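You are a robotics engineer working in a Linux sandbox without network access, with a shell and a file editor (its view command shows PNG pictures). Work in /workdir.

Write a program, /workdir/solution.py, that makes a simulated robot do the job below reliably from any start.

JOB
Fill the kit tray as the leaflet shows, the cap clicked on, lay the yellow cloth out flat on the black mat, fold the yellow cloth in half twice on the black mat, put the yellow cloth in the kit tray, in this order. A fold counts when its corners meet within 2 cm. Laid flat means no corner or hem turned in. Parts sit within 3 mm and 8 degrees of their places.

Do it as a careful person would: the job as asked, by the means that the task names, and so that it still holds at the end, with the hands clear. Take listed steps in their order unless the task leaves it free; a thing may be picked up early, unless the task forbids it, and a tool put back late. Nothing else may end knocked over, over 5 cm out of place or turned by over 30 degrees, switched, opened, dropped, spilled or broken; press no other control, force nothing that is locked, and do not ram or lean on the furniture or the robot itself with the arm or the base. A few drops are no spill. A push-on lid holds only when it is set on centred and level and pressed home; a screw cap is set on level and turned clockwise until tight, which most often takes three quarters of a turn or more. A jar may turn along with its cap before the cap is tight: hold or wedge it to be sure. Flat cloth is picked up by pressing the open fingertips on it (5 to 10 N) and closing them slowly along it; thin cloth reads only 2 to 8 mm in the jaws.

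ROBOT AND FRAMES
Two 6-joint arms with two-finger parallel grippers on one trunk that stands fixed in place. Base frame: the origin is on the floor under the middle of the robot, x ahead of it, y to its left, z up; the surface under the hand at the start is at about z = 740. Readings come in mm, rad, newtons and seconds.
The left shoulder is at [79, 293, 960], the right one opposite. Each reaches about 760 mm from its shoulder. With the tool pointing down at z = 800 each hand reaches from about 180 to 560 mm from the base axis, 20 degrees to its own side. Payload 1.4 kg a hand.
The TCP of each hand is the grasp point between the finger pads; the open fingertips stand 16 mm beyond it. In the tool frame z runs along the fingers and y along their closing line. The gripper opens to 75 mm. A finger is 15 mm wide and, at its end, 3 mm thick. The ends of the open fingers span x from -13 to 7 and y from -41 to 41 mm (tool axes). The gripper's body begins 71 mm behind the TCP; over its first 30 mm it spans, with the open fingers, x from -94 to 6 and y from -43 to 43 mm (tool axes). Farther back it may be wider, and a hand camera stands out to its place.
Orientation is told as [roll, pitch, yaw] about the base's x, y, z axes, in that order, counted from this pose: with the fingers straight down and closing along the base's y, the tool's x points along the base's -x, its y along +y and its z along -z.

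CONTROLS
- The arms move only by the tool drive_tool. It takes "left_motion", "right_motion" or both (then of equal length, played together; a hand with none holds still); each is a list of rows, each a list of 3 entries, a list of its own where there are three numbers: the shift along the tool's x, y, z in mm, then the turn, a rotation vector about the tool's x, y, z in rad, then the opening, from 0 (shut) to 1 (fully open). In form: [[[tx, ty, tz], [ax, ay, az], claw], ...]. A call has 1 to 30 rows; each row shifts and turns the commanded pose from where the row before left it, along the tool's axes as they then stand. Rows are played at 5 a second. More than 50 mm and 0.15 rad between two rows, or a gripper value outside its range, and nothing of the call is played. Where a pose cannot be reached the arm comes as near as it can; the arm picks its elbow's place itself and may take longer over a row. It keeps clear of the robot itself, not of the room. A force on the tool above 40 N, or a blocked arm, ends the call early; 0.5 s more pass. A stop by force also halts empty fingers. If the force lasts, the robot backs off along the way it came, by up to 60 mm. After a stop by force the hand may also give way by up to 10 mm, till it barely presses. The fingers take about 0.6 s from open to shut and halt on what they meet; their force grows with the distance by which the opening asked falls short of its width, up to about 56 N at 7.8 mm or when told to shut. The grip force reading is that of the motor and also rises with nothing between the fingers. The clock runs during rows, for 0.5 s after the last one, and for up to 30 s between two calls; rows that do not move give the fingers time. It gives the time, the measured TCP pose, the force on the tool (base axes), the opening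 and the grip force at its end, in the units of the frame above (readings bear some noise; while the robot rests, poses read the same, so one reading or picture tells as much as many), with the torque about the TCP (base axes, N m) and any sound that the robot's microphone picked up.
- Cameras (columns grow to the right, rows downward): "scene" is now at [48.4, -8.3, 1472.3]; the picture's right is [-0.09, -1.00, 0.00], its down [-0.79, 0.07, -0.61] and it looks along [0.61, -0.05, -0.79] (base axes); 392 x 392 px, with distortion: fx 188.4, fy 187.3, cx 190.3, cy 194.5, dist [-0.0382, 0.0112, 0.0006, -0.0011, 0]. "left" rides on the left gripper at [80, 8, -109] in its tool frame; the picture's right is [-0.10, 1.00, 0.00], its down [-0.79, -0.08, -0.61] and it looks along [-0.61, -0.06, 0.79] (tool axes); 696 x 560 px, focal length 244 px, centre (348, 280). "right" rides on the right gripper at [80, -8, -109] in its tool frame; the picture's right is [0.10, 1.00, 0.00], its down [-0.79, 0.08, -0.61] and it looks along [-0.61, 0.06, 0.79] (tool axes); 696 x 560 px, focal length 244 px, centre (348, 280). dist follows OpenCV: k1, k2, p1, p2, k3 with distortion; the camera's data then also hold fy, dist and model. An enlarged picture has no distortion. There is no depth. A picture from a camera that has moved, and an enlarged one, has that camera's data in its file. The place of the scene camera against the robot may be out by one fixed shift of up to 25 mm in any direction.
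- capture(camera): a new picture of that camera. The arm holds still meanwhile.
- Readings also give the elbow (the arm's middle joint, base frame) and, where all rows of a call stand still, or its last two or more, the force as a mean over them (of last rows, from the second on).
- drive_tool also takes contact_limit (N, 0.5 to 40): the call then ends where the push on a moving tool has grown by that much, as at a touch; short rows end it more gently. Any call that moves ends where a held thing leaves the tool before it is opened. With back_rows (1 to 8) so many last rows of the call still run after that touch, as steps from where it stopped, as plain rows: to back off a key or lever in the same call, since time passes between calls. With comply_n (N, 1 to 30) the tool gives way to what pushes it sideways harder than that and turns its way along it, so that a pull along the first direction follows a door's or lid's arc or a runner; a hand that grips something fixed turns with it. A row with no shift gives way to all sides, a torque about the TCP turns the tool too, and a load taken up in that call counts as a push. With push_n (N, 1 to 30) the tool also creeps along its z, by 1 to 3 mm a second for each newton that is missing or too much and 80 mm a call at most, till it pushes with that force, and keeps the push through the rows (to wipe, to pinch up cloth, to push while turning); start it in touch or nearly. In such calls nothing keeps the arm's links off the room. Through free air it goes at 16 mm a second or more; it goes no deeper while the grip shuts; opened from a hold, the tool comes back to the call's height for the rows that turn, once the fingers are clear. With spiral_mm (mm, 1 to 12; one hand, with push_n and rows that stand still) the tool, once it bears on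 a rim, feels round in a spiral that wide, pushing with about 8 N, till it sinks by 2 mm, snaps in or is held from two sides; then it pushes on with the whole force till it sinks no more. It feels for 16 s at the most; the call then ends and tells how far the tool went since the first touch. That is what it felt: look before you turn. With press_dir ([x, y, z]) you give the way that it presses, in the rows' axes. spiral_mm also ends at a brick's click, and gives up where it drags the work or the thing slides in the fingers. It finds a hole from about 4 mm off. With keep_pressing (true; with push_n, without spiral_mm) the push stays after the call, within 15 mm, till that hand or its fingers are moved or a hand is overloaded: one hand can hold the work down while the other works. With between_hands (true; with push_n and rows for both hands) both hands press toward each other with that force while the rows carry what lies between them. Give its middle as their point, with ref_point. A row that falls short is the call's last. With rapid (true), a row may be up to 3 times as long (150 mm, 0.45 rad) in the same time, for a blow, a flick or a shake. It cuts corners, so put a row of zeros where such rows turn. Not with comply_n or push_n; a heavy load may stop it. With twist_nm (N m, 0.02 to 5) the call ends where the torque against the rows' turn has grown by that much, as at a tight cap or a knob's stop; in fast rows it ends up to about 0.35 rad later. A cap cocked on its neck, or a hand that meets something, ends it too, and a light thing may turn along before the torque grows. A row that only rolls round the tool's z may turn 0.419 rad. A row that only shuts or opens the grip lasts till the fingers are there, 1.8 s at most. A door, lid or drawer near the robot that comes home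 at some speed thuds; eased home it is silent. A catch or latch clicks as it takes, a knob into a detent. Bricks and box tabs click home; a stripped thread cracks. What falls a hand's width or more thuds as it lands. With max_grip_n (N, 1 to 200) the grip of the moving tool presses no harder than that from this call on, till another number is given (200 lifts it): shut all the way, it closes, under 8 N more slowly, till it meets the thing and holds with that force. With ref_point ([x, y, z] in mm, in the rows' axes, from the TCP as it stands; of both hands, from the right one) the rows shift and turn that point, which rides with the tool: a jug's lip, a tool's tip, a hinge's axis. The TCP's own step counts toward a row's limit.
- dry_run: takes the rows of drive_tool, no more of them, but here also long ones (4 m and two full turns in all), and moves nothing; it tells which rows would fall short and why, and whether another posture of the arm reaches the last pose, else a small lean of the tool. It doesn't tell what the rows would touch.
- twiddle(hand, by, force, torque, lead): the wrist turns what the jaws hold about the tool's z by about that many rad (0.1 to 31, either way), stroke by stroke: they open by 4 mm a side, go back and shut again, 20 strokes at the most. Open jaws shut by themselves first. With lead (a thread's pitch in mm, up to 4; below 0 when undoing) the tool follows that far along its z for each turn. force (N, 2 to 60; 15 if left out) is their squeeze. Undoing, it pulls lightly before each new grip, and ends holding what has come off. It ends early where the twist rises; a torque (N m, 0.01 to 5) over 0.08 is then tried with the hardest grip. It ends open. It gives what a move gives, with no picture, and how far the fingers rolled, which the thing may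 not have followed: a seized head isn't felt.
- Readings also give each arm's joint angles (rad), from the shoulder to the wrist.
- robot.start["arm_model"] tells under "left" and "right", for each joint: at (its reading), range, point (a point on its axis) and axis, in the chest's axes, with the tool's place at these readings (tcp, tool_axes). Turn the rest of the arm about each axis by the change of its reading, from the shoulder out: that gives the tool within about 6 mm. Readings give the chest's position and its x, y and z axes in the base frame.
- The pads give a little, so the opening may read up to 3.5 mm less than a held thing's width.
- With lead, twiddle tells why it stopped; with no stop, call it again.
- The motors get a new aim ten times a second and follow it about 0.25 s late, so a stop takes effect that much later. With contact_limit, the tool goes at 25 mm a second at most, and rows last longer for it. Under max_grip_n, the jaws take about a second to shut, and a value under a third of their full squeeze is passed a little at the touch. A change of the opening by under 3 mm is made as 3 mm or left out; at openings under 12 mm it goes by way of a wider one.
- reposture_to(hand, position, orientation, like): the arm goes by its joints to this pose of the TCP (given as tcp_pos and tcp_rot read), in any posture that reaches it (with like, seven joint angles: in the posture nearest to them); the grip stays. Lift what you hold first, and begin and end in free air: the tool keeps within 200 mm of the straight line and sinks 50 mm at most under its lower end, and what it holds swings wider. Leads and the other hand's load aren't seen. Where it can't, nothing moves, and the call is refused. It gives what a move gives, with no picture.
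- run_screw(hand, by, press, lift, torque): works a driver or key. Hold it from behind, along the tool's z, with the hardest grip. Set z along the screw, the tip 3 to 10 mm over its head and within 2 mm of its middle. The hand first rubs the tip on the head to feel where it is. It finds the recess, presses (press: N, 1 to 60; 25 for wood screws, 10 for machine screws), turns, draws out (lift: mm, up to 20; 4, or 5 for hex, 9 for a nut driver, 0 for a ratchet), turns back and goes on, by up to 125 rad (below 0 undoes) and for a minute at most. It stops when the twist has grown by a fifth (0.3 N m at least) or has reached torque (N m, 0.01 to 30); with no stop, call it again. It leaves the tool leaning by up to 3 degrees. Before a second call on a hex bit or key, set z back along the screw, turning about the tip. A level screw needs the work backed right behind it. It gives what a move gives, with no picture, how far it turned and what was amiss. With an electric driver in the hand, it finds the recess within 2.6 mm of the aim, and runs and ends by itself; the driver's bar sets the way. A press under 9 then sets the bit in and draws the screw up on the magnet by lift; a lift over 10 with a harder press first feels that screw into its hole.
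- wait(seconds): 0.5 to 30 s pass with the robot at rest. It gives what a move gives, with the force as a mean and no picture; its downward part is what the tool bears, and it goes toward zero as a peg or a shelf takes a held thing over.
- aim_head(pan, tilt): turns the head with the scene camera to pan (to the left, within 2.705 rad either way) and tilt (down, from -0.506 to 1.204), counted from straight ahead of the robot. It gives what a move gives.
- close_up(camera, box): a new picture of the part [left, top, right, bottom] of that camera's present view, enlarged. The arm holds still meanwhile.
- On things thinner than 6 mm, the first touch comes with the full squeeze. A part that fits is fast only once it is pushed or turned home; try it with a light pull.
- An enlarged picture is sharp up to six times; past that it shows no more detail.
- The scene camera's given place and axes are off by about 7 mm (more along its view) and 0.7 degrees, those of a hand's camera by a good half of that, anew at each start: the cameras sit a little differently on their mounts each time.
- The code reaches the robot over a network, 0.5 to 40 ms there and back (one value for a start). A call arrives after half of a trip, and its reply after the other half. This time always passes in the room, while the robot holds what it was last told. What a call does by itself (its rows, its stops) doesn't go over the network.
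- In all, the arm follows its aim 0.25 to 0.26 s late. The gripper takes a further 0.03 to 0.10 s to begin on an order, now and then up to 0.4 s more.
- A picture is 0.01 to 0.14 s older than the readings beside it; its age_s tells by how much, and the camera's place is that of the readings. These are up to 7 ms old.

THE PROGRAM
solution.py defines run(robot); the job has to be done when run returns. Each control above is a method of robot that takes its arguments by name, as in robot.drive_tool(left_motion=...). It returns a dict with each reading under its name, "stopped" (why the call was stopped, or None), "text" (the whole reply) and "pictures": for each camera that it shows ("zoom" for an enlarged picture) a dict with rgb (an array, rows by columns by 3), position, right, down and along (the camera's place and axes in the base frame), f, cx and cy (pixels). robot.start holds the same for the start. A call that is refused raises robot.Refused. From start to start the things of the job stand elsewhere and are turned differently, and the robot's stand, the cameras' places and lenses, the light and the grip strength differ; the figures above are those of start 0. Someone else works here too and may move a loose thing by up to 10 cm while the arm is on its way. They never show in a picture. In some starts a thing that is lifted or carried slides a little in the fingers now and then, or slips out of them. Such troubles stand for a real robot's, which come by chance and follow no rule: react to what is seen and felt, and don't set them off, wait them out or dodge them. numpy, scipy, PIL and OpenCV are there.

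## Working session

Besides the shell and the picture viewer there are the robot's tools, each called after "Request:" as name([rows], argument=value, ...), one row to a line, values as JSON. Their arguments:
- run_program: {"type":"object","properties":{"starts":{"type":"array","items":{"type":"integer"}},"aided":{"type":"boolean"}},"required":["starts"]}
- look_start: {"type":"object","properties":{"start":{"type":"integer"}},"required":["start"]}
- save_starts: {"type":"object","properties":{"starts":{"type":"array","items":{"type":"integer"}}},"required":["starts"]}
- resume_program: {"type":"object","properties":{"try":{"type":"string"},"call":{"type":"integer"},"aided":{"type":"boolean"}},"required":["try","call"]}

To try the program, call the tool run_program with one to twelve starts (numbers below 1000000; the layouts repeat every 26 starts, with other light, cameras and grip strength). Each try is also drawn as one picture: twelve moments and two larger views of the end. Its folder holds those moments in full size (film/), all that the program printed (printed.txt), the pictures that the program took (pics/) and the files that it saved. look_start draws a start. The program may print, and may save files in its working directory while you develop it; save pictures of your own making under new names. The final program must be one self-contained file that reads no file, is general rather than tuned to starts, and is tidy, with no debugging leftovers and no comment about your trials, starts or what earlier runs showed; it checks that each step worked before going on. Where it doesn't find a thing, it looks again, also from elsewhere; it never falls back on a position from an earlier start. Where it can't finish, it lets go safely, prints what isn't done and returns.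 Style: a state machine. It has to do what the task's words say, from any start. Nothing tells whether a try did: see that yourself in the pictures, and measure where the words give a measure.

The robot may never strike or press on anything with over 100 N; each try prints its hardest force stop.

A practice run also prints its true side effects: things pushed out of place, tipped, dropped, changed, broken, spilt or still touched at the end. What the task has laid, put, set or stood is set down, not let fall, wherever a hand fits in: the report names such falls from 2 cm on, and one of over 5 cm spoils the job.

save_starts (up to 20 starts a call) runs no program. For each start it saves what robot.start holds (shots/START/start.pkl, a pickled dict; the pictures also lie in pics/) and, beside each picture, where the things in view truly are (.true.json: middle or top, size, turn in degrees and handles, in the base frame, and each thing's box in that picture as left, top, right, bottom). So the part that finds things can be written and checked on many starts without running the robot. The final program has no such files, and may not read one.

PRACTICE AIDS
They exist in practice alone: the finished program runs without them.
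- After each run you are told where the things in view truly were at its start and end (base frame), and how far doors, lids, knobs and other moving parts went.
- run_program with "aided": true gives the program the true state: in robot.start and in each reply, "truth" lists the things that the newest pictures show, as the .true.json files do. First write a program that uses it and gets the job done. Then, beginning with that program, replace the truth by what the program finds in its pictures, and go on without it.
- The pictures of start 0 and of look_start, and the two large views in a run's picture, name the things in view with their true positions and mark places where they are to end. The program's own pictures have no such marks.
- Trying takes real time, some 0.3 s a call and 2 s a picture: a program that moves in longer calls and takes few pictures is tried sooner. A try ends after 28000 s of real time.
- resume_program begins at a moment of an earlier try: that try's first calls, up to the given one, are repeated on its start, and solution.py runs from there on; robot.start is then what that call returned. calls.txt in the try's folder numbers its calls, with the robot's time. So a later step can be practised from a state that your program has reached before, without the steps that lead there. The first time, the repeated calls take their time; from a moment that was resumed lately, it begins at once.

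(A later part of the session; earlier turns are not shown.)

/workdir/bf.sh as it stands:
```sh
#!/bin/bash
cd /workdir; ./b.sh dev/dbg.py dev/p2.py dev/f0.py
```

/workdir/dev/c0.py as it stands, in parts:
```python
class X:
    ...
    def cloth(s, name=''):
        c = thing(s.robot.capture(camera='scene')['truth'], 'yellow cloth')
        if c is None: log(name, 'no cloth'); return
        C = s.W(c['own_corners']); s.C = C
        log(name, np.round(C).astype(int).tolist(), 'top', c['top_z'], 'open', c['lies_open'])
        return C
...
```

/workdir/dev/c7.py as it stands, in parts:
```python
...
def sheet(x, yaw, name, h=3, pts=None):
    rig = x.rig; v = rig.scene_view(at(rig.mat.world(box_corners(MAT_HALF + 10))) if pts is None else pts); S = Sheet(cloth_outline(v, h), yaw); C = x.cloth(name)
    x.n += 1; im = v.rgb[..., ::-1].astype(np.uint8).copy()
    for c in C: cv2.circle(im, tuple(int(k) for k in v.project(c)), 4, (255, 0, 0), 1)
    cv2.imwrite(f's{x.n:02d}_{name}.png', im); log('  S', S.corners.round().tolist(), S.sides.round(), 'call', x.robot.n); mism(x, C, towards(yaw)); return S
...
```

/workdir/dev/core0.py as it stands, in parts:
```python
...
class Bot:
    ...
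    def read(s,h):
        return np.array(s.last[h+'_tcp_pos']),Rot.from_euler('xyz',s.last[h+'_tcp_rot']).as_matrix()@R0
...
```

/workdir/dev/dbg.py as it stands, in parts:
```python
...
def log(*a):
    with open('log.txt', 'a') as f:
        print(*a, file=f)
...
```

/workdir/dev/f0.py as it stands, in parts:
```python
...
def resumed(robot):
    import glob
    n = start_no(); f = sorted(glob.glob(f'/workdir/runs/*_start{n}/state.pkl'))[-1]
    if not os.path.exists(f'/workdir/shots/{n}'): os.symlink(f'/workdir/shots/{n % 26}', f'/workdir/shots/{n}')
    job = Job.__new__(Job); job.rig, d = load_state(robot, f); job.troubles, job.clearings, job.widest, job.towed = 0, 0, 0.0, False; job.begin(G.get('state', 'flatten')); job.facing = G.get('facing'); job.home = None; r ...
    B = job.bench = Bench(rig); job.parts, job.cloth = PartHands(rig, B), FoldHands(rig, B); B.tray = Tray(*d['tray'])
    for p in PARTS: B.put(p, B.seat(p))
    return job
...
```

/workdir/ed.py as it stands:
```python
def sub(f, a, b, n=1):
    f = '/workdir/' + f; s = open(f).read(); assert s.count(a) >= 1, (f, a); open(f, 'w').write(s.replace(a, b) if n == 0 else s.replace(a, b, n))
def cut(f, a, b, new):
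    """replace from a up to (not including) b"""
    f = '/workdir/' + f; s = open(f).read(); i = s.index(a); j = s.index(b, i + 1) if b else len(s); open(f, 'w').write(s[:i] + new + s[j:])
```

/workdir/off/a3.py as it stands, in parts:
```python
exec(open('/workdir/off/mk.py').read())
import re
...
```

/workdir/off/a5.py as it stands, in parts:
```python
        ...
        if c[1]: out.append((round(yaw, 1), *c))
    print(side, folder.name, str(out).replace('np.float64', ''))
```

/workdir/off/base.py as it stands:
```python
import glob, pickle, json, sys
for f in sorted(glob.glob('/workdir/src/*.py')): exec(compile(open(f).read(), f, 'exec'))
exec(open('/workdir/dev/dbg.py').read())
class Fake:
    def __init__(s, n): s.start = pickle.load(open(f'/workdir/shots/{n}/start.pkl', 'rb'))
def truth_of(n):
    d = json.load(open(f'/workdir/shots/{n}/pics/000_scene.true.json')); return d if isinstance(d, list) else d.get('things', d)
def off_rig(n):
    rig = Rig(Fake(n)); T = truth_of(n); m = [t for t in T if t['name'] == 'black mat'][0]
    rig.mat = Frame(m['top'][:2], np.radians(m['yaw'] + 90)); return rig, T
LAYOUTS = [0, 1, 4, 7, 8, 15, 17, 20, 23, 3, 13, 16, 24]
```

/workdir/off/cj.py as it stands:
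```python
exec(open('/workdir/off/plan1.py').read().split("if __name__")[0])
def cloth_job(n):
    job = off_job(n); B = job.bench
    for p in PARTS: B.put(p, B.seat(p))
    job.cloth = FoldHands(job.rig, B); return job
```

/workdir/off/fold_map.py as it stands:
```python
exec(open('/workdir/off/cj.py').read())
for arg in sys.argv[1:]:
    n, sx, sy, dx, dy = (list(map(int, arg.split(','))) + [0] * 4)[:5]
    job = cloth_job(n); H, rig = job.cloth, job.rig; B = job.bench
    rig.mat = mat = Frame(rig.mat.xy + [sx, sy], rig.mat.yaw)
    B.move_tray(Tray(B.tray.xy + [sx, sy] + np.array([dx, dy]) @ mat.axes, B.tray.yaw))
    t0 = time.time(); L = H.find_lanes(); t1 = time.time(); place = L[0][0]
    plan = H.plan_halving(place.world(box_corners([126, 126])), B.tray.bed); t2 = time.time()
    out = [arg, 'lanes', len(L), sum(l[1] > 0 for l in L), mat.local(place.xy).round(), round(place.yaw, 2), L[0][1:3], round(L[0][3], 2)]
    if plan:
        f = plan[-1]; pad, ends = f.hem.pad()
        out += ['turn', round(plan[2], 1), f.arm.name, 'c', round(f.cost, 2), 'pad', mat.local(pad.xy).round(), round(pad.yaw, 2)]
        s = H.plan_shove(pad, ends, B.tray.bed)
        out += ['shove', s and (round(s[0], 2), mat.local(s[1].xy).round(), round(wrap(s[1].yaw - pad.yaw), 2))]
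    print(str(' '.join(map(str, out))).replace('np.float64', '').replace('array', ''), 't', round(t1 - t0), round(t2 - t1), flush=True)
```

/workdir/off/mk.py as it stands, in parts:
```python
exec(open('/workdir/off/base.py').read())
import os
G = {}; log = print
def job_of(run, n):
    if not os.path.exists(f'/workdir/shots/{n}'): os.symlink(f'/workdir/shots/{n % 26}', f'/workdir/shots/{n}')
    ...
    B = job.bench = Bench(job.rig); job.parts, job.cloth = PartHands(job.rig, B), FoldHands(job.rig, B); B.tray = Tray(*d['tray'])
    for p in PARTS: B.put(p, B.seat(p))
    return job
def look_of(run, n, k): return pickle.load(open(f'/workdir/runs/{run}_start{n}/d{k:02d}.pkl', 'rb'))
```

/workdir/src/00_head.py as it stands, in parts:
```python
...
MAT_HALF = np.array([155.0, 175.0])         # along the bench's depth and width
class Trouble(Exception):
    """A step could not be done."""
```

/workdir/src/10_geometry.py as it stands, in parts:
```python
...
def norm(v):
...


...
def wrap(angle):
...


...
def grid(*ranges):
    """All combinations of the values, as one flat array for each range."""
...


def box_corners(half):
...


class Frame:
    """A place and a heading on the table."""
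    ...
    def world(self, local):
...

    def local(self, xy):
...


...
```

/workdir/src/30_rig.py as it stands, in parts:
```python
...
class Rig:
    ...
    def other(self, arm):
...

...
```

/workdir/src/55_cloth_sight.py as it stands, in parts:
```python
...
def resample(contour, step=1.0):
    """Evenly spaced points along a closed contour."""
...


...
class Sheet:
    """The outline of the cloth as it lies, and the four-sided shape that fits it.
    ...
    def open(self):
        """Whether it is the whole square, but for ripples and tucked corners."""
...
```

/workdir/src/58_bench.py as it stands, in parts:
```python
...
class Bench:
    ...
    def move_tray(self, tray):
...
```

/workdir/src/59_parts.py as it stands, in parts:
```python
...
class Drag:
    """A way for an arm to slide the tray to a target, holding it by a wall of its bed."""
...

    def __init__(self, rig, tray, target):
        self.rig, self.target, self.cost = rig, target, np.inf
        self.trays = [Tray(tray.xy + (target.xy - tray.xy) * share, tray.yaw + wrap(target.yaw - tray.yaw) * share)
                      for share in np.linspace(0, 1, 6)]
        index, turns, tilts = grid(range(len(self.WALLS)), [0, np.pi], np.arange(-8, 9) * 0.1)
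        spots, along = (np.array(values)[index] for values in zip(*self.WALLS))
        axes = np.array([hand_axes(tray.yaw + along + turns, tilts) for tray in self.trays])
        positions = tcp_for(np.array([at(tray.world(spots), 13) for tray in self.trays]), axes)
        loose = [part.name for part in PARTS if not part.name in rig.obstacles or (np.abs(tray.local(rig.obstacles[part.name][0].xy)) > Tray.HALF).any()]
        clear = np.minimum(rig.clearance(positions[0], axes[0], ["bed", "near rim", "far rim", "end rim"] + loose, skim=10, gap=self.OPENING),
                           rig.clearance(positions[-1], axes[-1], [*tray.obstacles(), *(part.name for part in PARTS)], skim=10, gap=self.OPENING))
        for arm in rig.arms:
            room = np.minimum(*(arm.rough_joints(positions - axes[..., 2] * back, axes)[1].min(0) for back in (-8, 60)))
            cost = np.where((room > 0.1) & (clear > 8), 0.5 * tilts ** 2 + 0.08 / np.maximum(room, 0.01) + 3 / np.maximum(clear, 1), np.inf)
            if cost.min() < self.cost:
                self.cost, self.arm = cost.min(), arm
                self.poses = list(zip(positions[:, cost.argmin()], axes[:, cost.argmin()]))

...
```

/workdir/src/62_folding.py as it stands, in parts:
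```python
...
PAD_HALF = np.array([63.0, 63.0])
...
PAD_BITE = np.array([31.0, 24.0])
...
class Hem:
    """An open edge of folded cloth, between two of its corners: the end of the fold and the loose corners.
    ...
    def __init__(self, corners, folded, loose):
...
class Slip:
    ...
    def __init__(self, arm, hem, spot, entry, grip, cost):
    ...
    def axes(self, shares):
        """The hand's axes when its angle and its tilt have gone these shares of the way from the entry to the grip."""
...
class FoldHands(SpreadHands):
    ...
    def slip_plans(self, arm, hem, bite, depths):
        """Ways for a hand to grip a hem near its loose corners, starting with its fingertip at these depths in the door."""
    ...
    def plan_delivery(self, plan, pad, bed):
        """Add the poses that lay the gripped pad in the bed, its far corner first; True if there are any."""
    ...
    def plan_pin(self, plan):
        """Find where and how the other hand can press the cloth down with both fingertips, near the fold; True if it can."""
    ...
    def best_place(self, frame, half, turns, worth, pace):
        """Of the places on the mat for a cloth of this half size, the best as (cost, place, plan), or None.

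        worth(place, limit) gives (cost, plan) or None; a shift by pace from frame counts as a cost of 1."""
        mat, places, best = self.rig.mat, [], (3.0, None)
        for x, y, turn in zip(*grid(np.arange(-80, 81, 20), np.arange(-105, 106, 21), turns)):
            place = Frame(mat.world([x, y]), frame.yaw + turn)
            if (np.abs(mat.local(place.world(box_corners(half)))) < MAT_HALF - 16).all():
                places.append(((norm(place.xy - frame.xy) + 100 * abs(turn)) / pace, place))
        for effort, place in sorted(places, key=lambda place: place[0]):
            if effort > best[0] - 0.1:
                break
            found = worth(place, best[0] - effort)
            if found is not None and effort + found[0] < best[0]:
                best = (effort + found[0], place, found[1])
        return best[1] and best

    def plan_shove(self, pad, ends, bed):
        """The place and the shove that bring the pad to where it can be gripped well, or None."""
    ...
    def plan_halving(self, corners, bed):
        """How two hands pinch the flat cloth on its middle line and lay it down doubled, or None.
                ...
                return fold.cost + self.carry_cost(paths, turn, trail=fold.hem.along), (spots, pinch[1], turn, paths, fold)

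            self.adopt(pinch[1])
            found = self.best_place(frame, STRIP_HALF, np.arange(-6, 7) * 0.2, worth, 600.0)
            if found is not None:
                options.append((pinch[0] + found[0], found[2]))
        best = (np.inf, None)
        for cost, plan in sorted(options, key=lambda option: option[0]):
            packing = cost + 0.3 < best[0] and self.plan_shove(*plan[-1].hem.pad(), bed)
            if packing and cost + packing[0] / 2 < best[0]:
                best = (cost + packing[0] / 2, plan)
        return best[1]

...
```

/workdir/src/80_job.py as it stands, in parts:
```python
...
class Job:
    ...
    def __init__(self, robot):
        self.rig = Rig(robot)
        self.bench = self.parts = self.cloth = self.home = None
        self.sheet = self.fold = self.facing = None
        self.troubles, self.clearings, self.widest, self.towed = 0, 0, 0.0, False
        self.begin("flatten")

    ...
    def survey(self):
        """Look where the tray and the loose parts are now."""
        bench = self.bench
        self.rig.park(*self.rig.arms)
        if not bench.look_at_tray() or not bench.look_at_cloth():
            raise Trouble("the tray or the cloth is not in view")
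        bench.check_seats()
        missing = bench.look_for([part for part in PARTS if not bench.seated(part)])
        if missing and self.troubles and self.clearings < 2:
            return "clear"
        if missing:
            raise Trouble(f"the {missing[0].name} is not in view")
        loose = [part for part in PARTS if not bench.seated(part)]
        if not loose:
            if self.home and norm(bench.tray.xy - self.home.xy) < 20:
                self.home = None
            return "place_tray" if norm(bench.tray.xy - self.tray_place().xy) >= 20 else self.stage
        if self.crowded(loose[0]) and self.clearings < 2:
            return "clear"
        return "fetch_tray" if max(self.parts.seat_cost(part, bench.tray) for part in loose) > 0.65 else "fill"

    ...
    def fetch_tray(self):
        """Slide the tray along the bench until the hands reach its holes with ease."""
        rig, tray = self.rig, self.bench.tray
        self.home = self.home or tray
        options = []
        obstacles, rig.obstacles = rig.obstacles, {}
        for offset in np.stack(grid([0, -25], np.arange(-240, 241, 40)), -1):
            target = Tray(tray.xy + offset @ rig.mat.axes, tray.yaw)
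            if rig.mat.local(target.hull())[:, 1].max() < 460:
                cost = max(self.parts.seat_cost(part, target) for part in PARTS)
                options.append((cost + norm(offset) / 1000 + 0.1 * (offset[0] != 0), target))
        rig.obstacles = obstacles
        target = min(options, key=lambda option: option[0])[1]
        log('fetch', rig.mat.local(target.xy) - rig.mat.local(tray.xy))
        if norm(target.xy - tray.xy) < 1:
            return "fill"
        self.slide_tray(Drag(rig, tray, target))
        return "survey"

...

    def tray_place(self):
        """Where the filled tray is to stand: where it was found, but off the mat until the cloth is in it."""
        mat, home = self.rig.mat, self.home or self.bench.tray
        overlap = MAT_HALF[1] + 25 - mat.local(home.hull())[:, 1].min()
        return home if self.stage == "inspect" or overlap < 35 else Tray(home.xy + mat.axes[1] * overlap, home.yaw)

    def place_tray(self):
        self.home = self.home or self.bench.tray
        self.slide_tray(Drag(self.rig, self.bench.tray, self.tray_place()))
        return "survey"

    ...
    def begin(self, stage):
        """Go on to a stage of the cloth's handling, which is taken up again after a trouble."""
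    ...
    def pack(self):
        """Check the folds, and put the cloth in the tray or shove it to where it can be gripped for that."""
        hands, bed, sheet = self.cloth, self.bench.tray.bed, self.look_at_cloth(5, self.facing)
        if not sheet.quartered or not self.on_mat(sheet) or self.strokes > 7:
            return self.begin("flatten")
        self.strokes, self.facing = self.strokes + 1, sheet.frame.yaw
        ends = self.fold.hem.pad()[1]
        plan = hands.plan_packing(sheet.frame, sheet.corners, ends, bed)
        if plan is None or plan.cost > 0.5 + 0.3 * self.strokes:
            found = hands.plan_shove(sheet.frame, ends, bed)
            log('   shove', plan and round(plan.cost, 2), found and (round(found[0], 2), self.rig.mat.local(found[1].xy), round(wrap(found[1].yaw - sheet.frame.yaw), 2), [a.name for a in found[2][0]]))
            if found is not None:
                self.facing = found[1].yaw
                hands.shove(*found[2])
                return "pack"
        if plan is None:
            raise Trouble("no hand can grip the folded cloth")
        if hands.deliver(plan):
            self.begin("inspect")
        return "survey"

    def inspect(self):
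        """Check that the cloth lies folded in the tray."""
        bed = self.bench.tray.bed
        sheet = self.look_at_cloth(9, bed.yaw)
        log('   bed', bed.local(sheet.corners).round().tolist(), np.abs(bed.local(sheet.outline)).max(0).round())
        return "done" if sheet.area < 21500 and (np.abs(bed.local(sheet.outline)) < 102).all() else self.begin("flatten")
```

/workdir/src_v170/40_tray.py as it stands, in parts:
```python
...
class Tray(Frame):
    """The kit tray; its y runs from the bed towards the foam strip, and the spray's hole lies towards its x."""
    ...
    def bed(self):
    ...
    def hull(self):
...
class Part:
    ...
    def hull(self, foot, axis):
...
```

```bash
cd /workdir && pkill -f fold_map; cat > off/a7.py <<'E'
exec(open('/workdir/off/cj.py').read())
job = cloth_job(25); H, rig = job.cloth, job.rig; B = job.bench; mat = rig.mat; home = B.tray
B.move_tray(Tray(home.xy + np.array([0, 93]) @ mat.axes, home.yaw))
P = {a: [] for a in rig.arms}
for x, y, turn in zip(*grid([-60, 0, 60], [-60, 0, 60], np.arange(24) * np.pi / 12)):
    pad = Frame(mat.world([x, y]), turn)
    for arm in rig.arms:
        p = next(H.slip_plans(arm, Hem(pad.world(box_corners(PAD_HALF)), 3, 0), PAD_BITE, (-20, 14)), None)
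        if p and H.plan_pin(p): P[arm].append((p.cost, p, pad))
for a in P: P[a].sort(key=lambda t: t[0]); print(a.name, [(round(c, 2), mat.local(pad.xy).round().tolist(), round(pad.yaw, 2)) for c, p, pad in P[a][:4]])
for dyaw in (-0.8, -0.4, 0, 0.4, 0.8):
    for dx in (0, -50, -100):
        out = []
        for dy in (-40, 0, 45, 93):
            B.move_tray(Tray(home.xy + np.array([dx, dy]) @ mat.axes, home.yaw + dyaw)); s = ''
            for a in rig.arms:
                c, p, pad = P[a][0]; p.cost = 0
                s += f' {p.cost:.1f}' if H.plan_delivery(p, pad, B.tray.bed) else '  - '
            out.append(s)
        print(dyaw, dx, '\t', ' |'.join(out))
E
python3 off/a7.py | sed 's/np.float64//g'
```

```text
left [((0.42), [60.0, -0.0], 2.62), ((0.46), [60.0, 60.0], 2.88), ((0.47), [0.0, 60.0], 2.62), ((0.49), [60.0, -60.0], 2.36)]
right [((0.18), [60.0, -0.0], 4.97), ((0.18), [60.0, -0.0], 5.24), ((0.18), [60.0, -60.0], 5.5), ((0.19), [0.0, 60.0], 5.24)]
-0.8 0 	   -  0.0 |  -  0.0 |  -  0.2 |  -   - 
-0.8 -50 	   -  0.0 |  -  0.0 |  -  0.1 |  -   - 
-0.8 -100 	  0.2 0.0 | 0.3 0.0 | 0.6 0.0 | 0.6  - 
-0.4 0 	   -  0.1 |  -  0.4 |  -   -  |  -   - 
-0.4 -50 	   -  0.0 |  -  0.1 |  -  0.6 |  -   - 
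-0.4 -100 	  0.2 0.0 | 0.2 0.1 |  -  0.2 |  -   - 
0 0 	   -  0.4 |  -   -  |  -   -  |  -   - 
0 -50 	   -  0.3 |  -  0.7 |  -   -  |  -   - 
0 -100 	  0.2 0.1 |  -  0.4 |  -  0.7 |  -   - 
0.4 0 	  0.1  -  | 0.1  -  | 0.2  -  | 0.3  - 
0.4 -50 	  0.1 0.4 | 0.2  -  | 0.2  -  | 0.3  - 
0.4 -100 	  0.1 0.2 | 0.2  -  | 0.3  -  |  -   - 
0.8 0 	  0.0  -  | 0.0  -  | 0.0  -  | 0.0  - 
0.8 -50 	  0.0 0.2 | 0.0  -  | 0.0  -  | 0.0  - 
0.8 -100 	  0.0 0.2 | 0.0  -  | 0.0  -  | 0.1  - 
```

```bash
cd /workdir && sed -n '/^class Tray/,/def fitted/p' src/40_tray.py | head -60
```

```text
class Tray(Frame):
    """The kit tray; its y runs from the bed towards the foam strip, and the spray's hole lies towards its x."""

    HALF = np.array([95.0, 125.0])
    FLOOR, FOAM, RIM = 4.0, 27.0, 30.0
    HOLES = {"spray": (55.0, 16.7), "brush": (-3.0, 11.1), "tube": (-57.5, 13.6)}      # x and radius

    @property
    def bed(self):
        return Frame(self.world([0, -31]), self.yaw)

    def hole(self, name):
        return self.world([self.HOLES[name][0], 90.0])

    def seat(self, part):
        """The pose in which the part belongs."""
        return at(self.hole((SPRAY if part is CAP else part).name), self.FLOOR + CAP_SEAT * (part is CAP)), UP

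    def foam_corners(self):
        return at(self.world([0, 90] + box_corners([98, 38])), self.FOAM)

    def hull(self):
        return np.vstack([at(self.world(box_corners(self.HALF)), height) for height in (0, self.RIM)])

    def obstacles(self):
        boxes = {"bed": ([0, -31], [90, 89], self.RIM), "foam": ([0, 92], [95, 33], self.RIM),
                 "near rim": ([-92, 0], [3, 125], 14), "far rim": ([92, 0], [3, 125], 14), "end rim": ([0, -122], [95, 3], 14)}
        return {name: (Frame(self.world(middle), self.yaw), np.array(half, float), height)
                for name, (middle, half, height) in boxes.items()}

    def fitted(self, view, reach=8.0, rise=0.5):
```

```bash
cd /workdir && cat > /tmp/e2.py <<'E'
from ed import *
cut('src/62_folding.py', '''            packing = cost + 0.3 < best[0] and''', '''        return best[1]

    def flaps''', '''            if cost + 0.3 < best[0]:
                packing = self.plan_shove(*plan[-1].hem.pad(), bed) or (4.0,)
                best = min(best, (cost + packing[0] / 2, plan), key=lambda option: option[0])
''')
sub('src/59_parts.py', 'def __init__(self, rig, tray, target):\n        self.rig, self.target, self.cost = rig, target, np.inf', 'def __init__(self, rig, bench, target):\n        self.rig, self.target, self.cost, tray = rig, target, np.inf, bench.tray')
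sub('src/59_parts.py', '''            if cost.min() < self.cost:
                self.cost, self.arm''', '''            cost += np.maximum(45 - norm(tray.world(spots)[:, None] - bench.cloth).min(1), 0) / 30
            if cost.min() < self.cost:
                self.cost, self.arm''')
sub('src/40_tray.py', '''    def obstacles(self):
        boxes = {"bed"''', '''    def is_at(self, other):
        return norm(self.xy - other.xy) < 20 and abs(wrap(self.yaw - other.yaw)) < 0.15

    def obstacles(self):
        boxes = {"bed"''')
sub('src/80_job.py', 'Drag(rig, tray, target)', 'Drag(rig, self.bench, target)')
sub('src/80_job.py', 'Drag(self.rig, self.bench.tray, self.tray_place())', 'Drag(self.rig, self.bench, self.tray_place())')
sub('src/80_job.py', '''            if self.home and norm(bench.tray.xy - self.home.xy) < 20:
                self.home = None
            return "place_tray" if norm(bench.tray.xy - self.tray_place().xy) >= 20 else self.stage''', '''            if self.home and bench.tray.is_at(self.home):
                self.home = None
            return self.stage if bench.tray.is_at(self.tray_place()) else "place_tray"''')
cut('src/80_job.py', '    def tray_place(self):', '    def place_tray(self):', '''    def off_mat(self, tray):
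        mat = self.rig.mat
        overlap = MAT_HALF[1] + 25 - mat.local(tray.hull())[:, 1].min()
        return tray if overlap < 35 else Tray(tray.xy + mat.axes[1] * overlap, tray.yaw)

    def tray_place(self):
        """Where the filled tray is to stand: where it was found, but off the mat and in reach until the cloth is in it."""
        home = self.home or self.bench.tray
        return home if self.stage == "inspect" else self.stand or self.off_mat(home)

''')
sub('src/80_job.py', 'self.bench = self.parts = self.cloth = self.home = None', 'self.bench = self.parts = self.cloth = self.home = self.stand = None')
sub('src/80_job.py', '''            raise Trouble("no hand can grip the folded cloth")
''', '''            return "turn_tray"
''')
sub('src/80_job.py', '''    def inspect(self):''', '''    def turn_tray(self):
        """Find how the tray has to stand for a hand to lay the folded cloth in it."""
        bench, tray = self.bench, self.bench.tray
        for nearer, turn in ((40, 0), (0, 0.45), (0, -0.45), (50, 0.45), (50, -0.45), (100, 0)):
            stand = self.off_mat(Tray(tray.xy - self.rig.mat.axes[0] * nearer, tray.yaw + turn))
            bench.move_tray(stand)
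            found = self.cloth.plan_shove(self.sheet.frame, self.fold.hem.pad()[1], stand.bed)
            bench.move_tray(tray)
            if found and Drag(self.rig, bench, stand).cost < np.inf:
                self.stand = stand; log('   stand', nearer, turn)
                return "place_tray"
        self.begin("flatten")
        raise Trouble("no hand can lay the folded cloth in the tray")

    def inspect(self):''')
sub('dev/f0.py', 'job.home = None;', 'job.home = job.stand = None;')
sub('off/mk.py', 'job.home = None', 'job.home = job.stand = None')
E
python3 /tmp/e2.py; cat > off/a8.py <<'E'
exec(open('/workdir/off/mk.py').read())
job = job_of(173, 129); H, rig, B = job.cloth, job.rig, job.bench; mat = rig.mat
d = look_of(173, 129, 5); sheet = Sheet(d['outline'], mat.yaw); B.cloth = d['outline']
plan = H.plan_halving(sheet.corners, B.tray.bed); job.fold = plan[-1]; pad = job.fold.hem.pad()[0]
job.sheet = Sheet(resample(pad.world(box_corners([65, 65]))), pad.yaw); B.cloth = job.sheet.outline
t = time.time(); print(job.turn_tray(), time.time() - t, mat.local(job.stand.xy))
home = Tray(mat.world([127, 234]), B.tray.yaw)
B.move_tray(job.stand); B.cloth = resample(job.stand.bed.world(box_corners([65, 65])))
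D = Drag(rig, B, home); print(D.cost, D.arm.name, B.tray.local(D.poses[0][0]))
for s, k in ((120, 3), (120, 5), (120, 2), (129, 4)): S = Sheet(look_of(173, s, k)['outline'], -0.78); print(S.nicks, S.flat)
E
python3 off/a8.py; python3 off/fold_map.py 20 23 1,-15,-15 17,-15,15 7,-15,-15
```

```text
20 lanes 76 38 [0. 0.] 0.0 (1, 330) 0.45 turn 0.2 right c 0.27 pad [-12.  61.] 0.2 shove ((1.63), ([-40., -21.]), 2.5) t 6 32
23 lanes 45 19 [-20.  38.] 0.0 (1, 330) 0.64 turn 0.2 right c 0.19 pad [ 8. 82.] 0.2 shove ((0.81), ([-20.,  63.]), -0.75) t 4 10
1,-15,-15 lanes 70 20 [0. 0.] 0.0 (-1, 330) 0.6 turn -0.8 left c 0.8 pad [-44. -64.] -0.8 shove ((1.17), ([  0., -42.]), 1.0) t 6 11
17,-15,15 lanes 53 8 [  0. -38.] 0.0 (-1, 330) 0.77 turn 0.2 left c 0.79 pad [ 52. -82.] 0.2 shove ((0.6), ([ 40., -63.]), 0.5) t 5 5
7,-15,-15 lanes 59 9 [0. 0.] 0.0 (-1, 330) 0.67 turn 0.0 right c 0.19 pad [60. 62.] -0.0 shove ((0.6), ([40., 63.]), -0.5) t 6 7Traceback (most recent call last):
  File "/workdir/off/a8.py", line 6, in <module>
    t = time.time(); print(job.turn_tray(), time.time() - t, mat.local(job.stand.xy))
                           ~~~~~~~~~~~~~^^
  File "/workdir/src/80_job.py", line 314, in turn_tray
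    raise Trouble("no hand can lay the folded cloth in the tray")
Trouble: no hand can lay the folded cloth in the tray
```

```bash
cd /workdir && cat > off/a8.py <<'E'
exec(open('/workdir/off/mk.py').read())
job = job_of(173, 129); H, rig, B = job.cloth, job.rig, job.bench; mat = rig.mat
d = look_of(173, 129, 5); sheet = Sheet(d['outline'], mat.yaw); B.cloth = d['outline']
plan = H.plan_halving(sheet.corners, B.tray.bed); job.fold = plan[-1]; pad, ends = job.fold.hem.pad(); print(ends, mat.local(pad.xy), pad.yaw)
B.cloth = resample(pad.world(box_corners([65, 65]))); tray = B.tray; home = Tray(mat.world([127, 234]), B.tray.yaw)
for nearer, turn in eval(sys.argv[1]):
    stand = job.off_mat(Tray(tray.xy - mat.axes[0] * nearer, tray.yaw + turn)); D = Drag(rig, B, stand); B.move_tray(stand)
    f = H.plan_shove(pad, ends, stand.bed); c = B.cloth; B.cloth = resample(stand.bed.world(box_corners([65, 65]))); E = Drag(rig, B, home); B.cloth = c; B.move_tray(tray)
    print(nearer, turn, mat.local(stand.xy), D.cost, E.cost, f and (f[0], mat.local(f[1].xy), wrap(f[1].yaw - pad.yaw)), flush=True)
E
(python3 off/a8.py "(0,.45),(50,.45),(100,.45)" > /tmp/o4 2>&1 &); python3 off/a8.py "(0,.8),(50,.8),(100,.8),(30,1.2)"; cat /tmp/o4
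```

```text
(3, 0) [-60.68  75.72] 0.5961739333894458
0 0.8 [121.41 355.01] 0.6153659546288437 1.0775520631090532 (np.float64(1.6204662801907932), array([60.,  0.]), 2.0)
50 0.8 [ 71.41 355.01] 0.6153659546288437 1.0775520631090525 (np.float64(1.6204662801907932), array([60.,  0.]), 2.0)
100 0.8 [ 21.41 355.01] 0.6153659546288437 1.0775520631090532 (np.float64(1.695466280190793), array([60.,  0.]), 2.0)
30 1.2 [ 91.41 316.83] 0.6153659546288437 1.0775520631090518 (np.float64(1.5104662801907933), array([60.,  0.]), 2.0)
(3, 0) [-60.68  75.72] 0.5961739333894458
0 0.45 [121.41 354.17] 0.6153659546288437 1.0775520631090543 None
50 0.45 [ 71.41 354.17] 0.6153659546288437 1.0775520631090516 None
100 0.45 [ 21.41 354.17] 0.6153659546288437 1.0775520631090516 None
```

```bash
cd /workdir && python3 - <<'E'
from ed import *
sub('src/80_job.py', '((40, 0), (0, 0.45), (0, -0.45), (50, 0.45), (50, -0.45), (100, 0))', '((40, 0), (30, 0.45), (30, 0.8), (30, -0.45), (30, -0.8), (100, 0))')
E
echo "max=11, tmax=1300" > dev/params.txt; ./bf.sh; python3 off/names.py | tail
```

```text
undefined ['go']
unused ['FILM', '__getattr__', 'persistent_id', 'persistent_load', 'rotvec', 'vload']
unused names ['_LOG']
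unused attrs []
```

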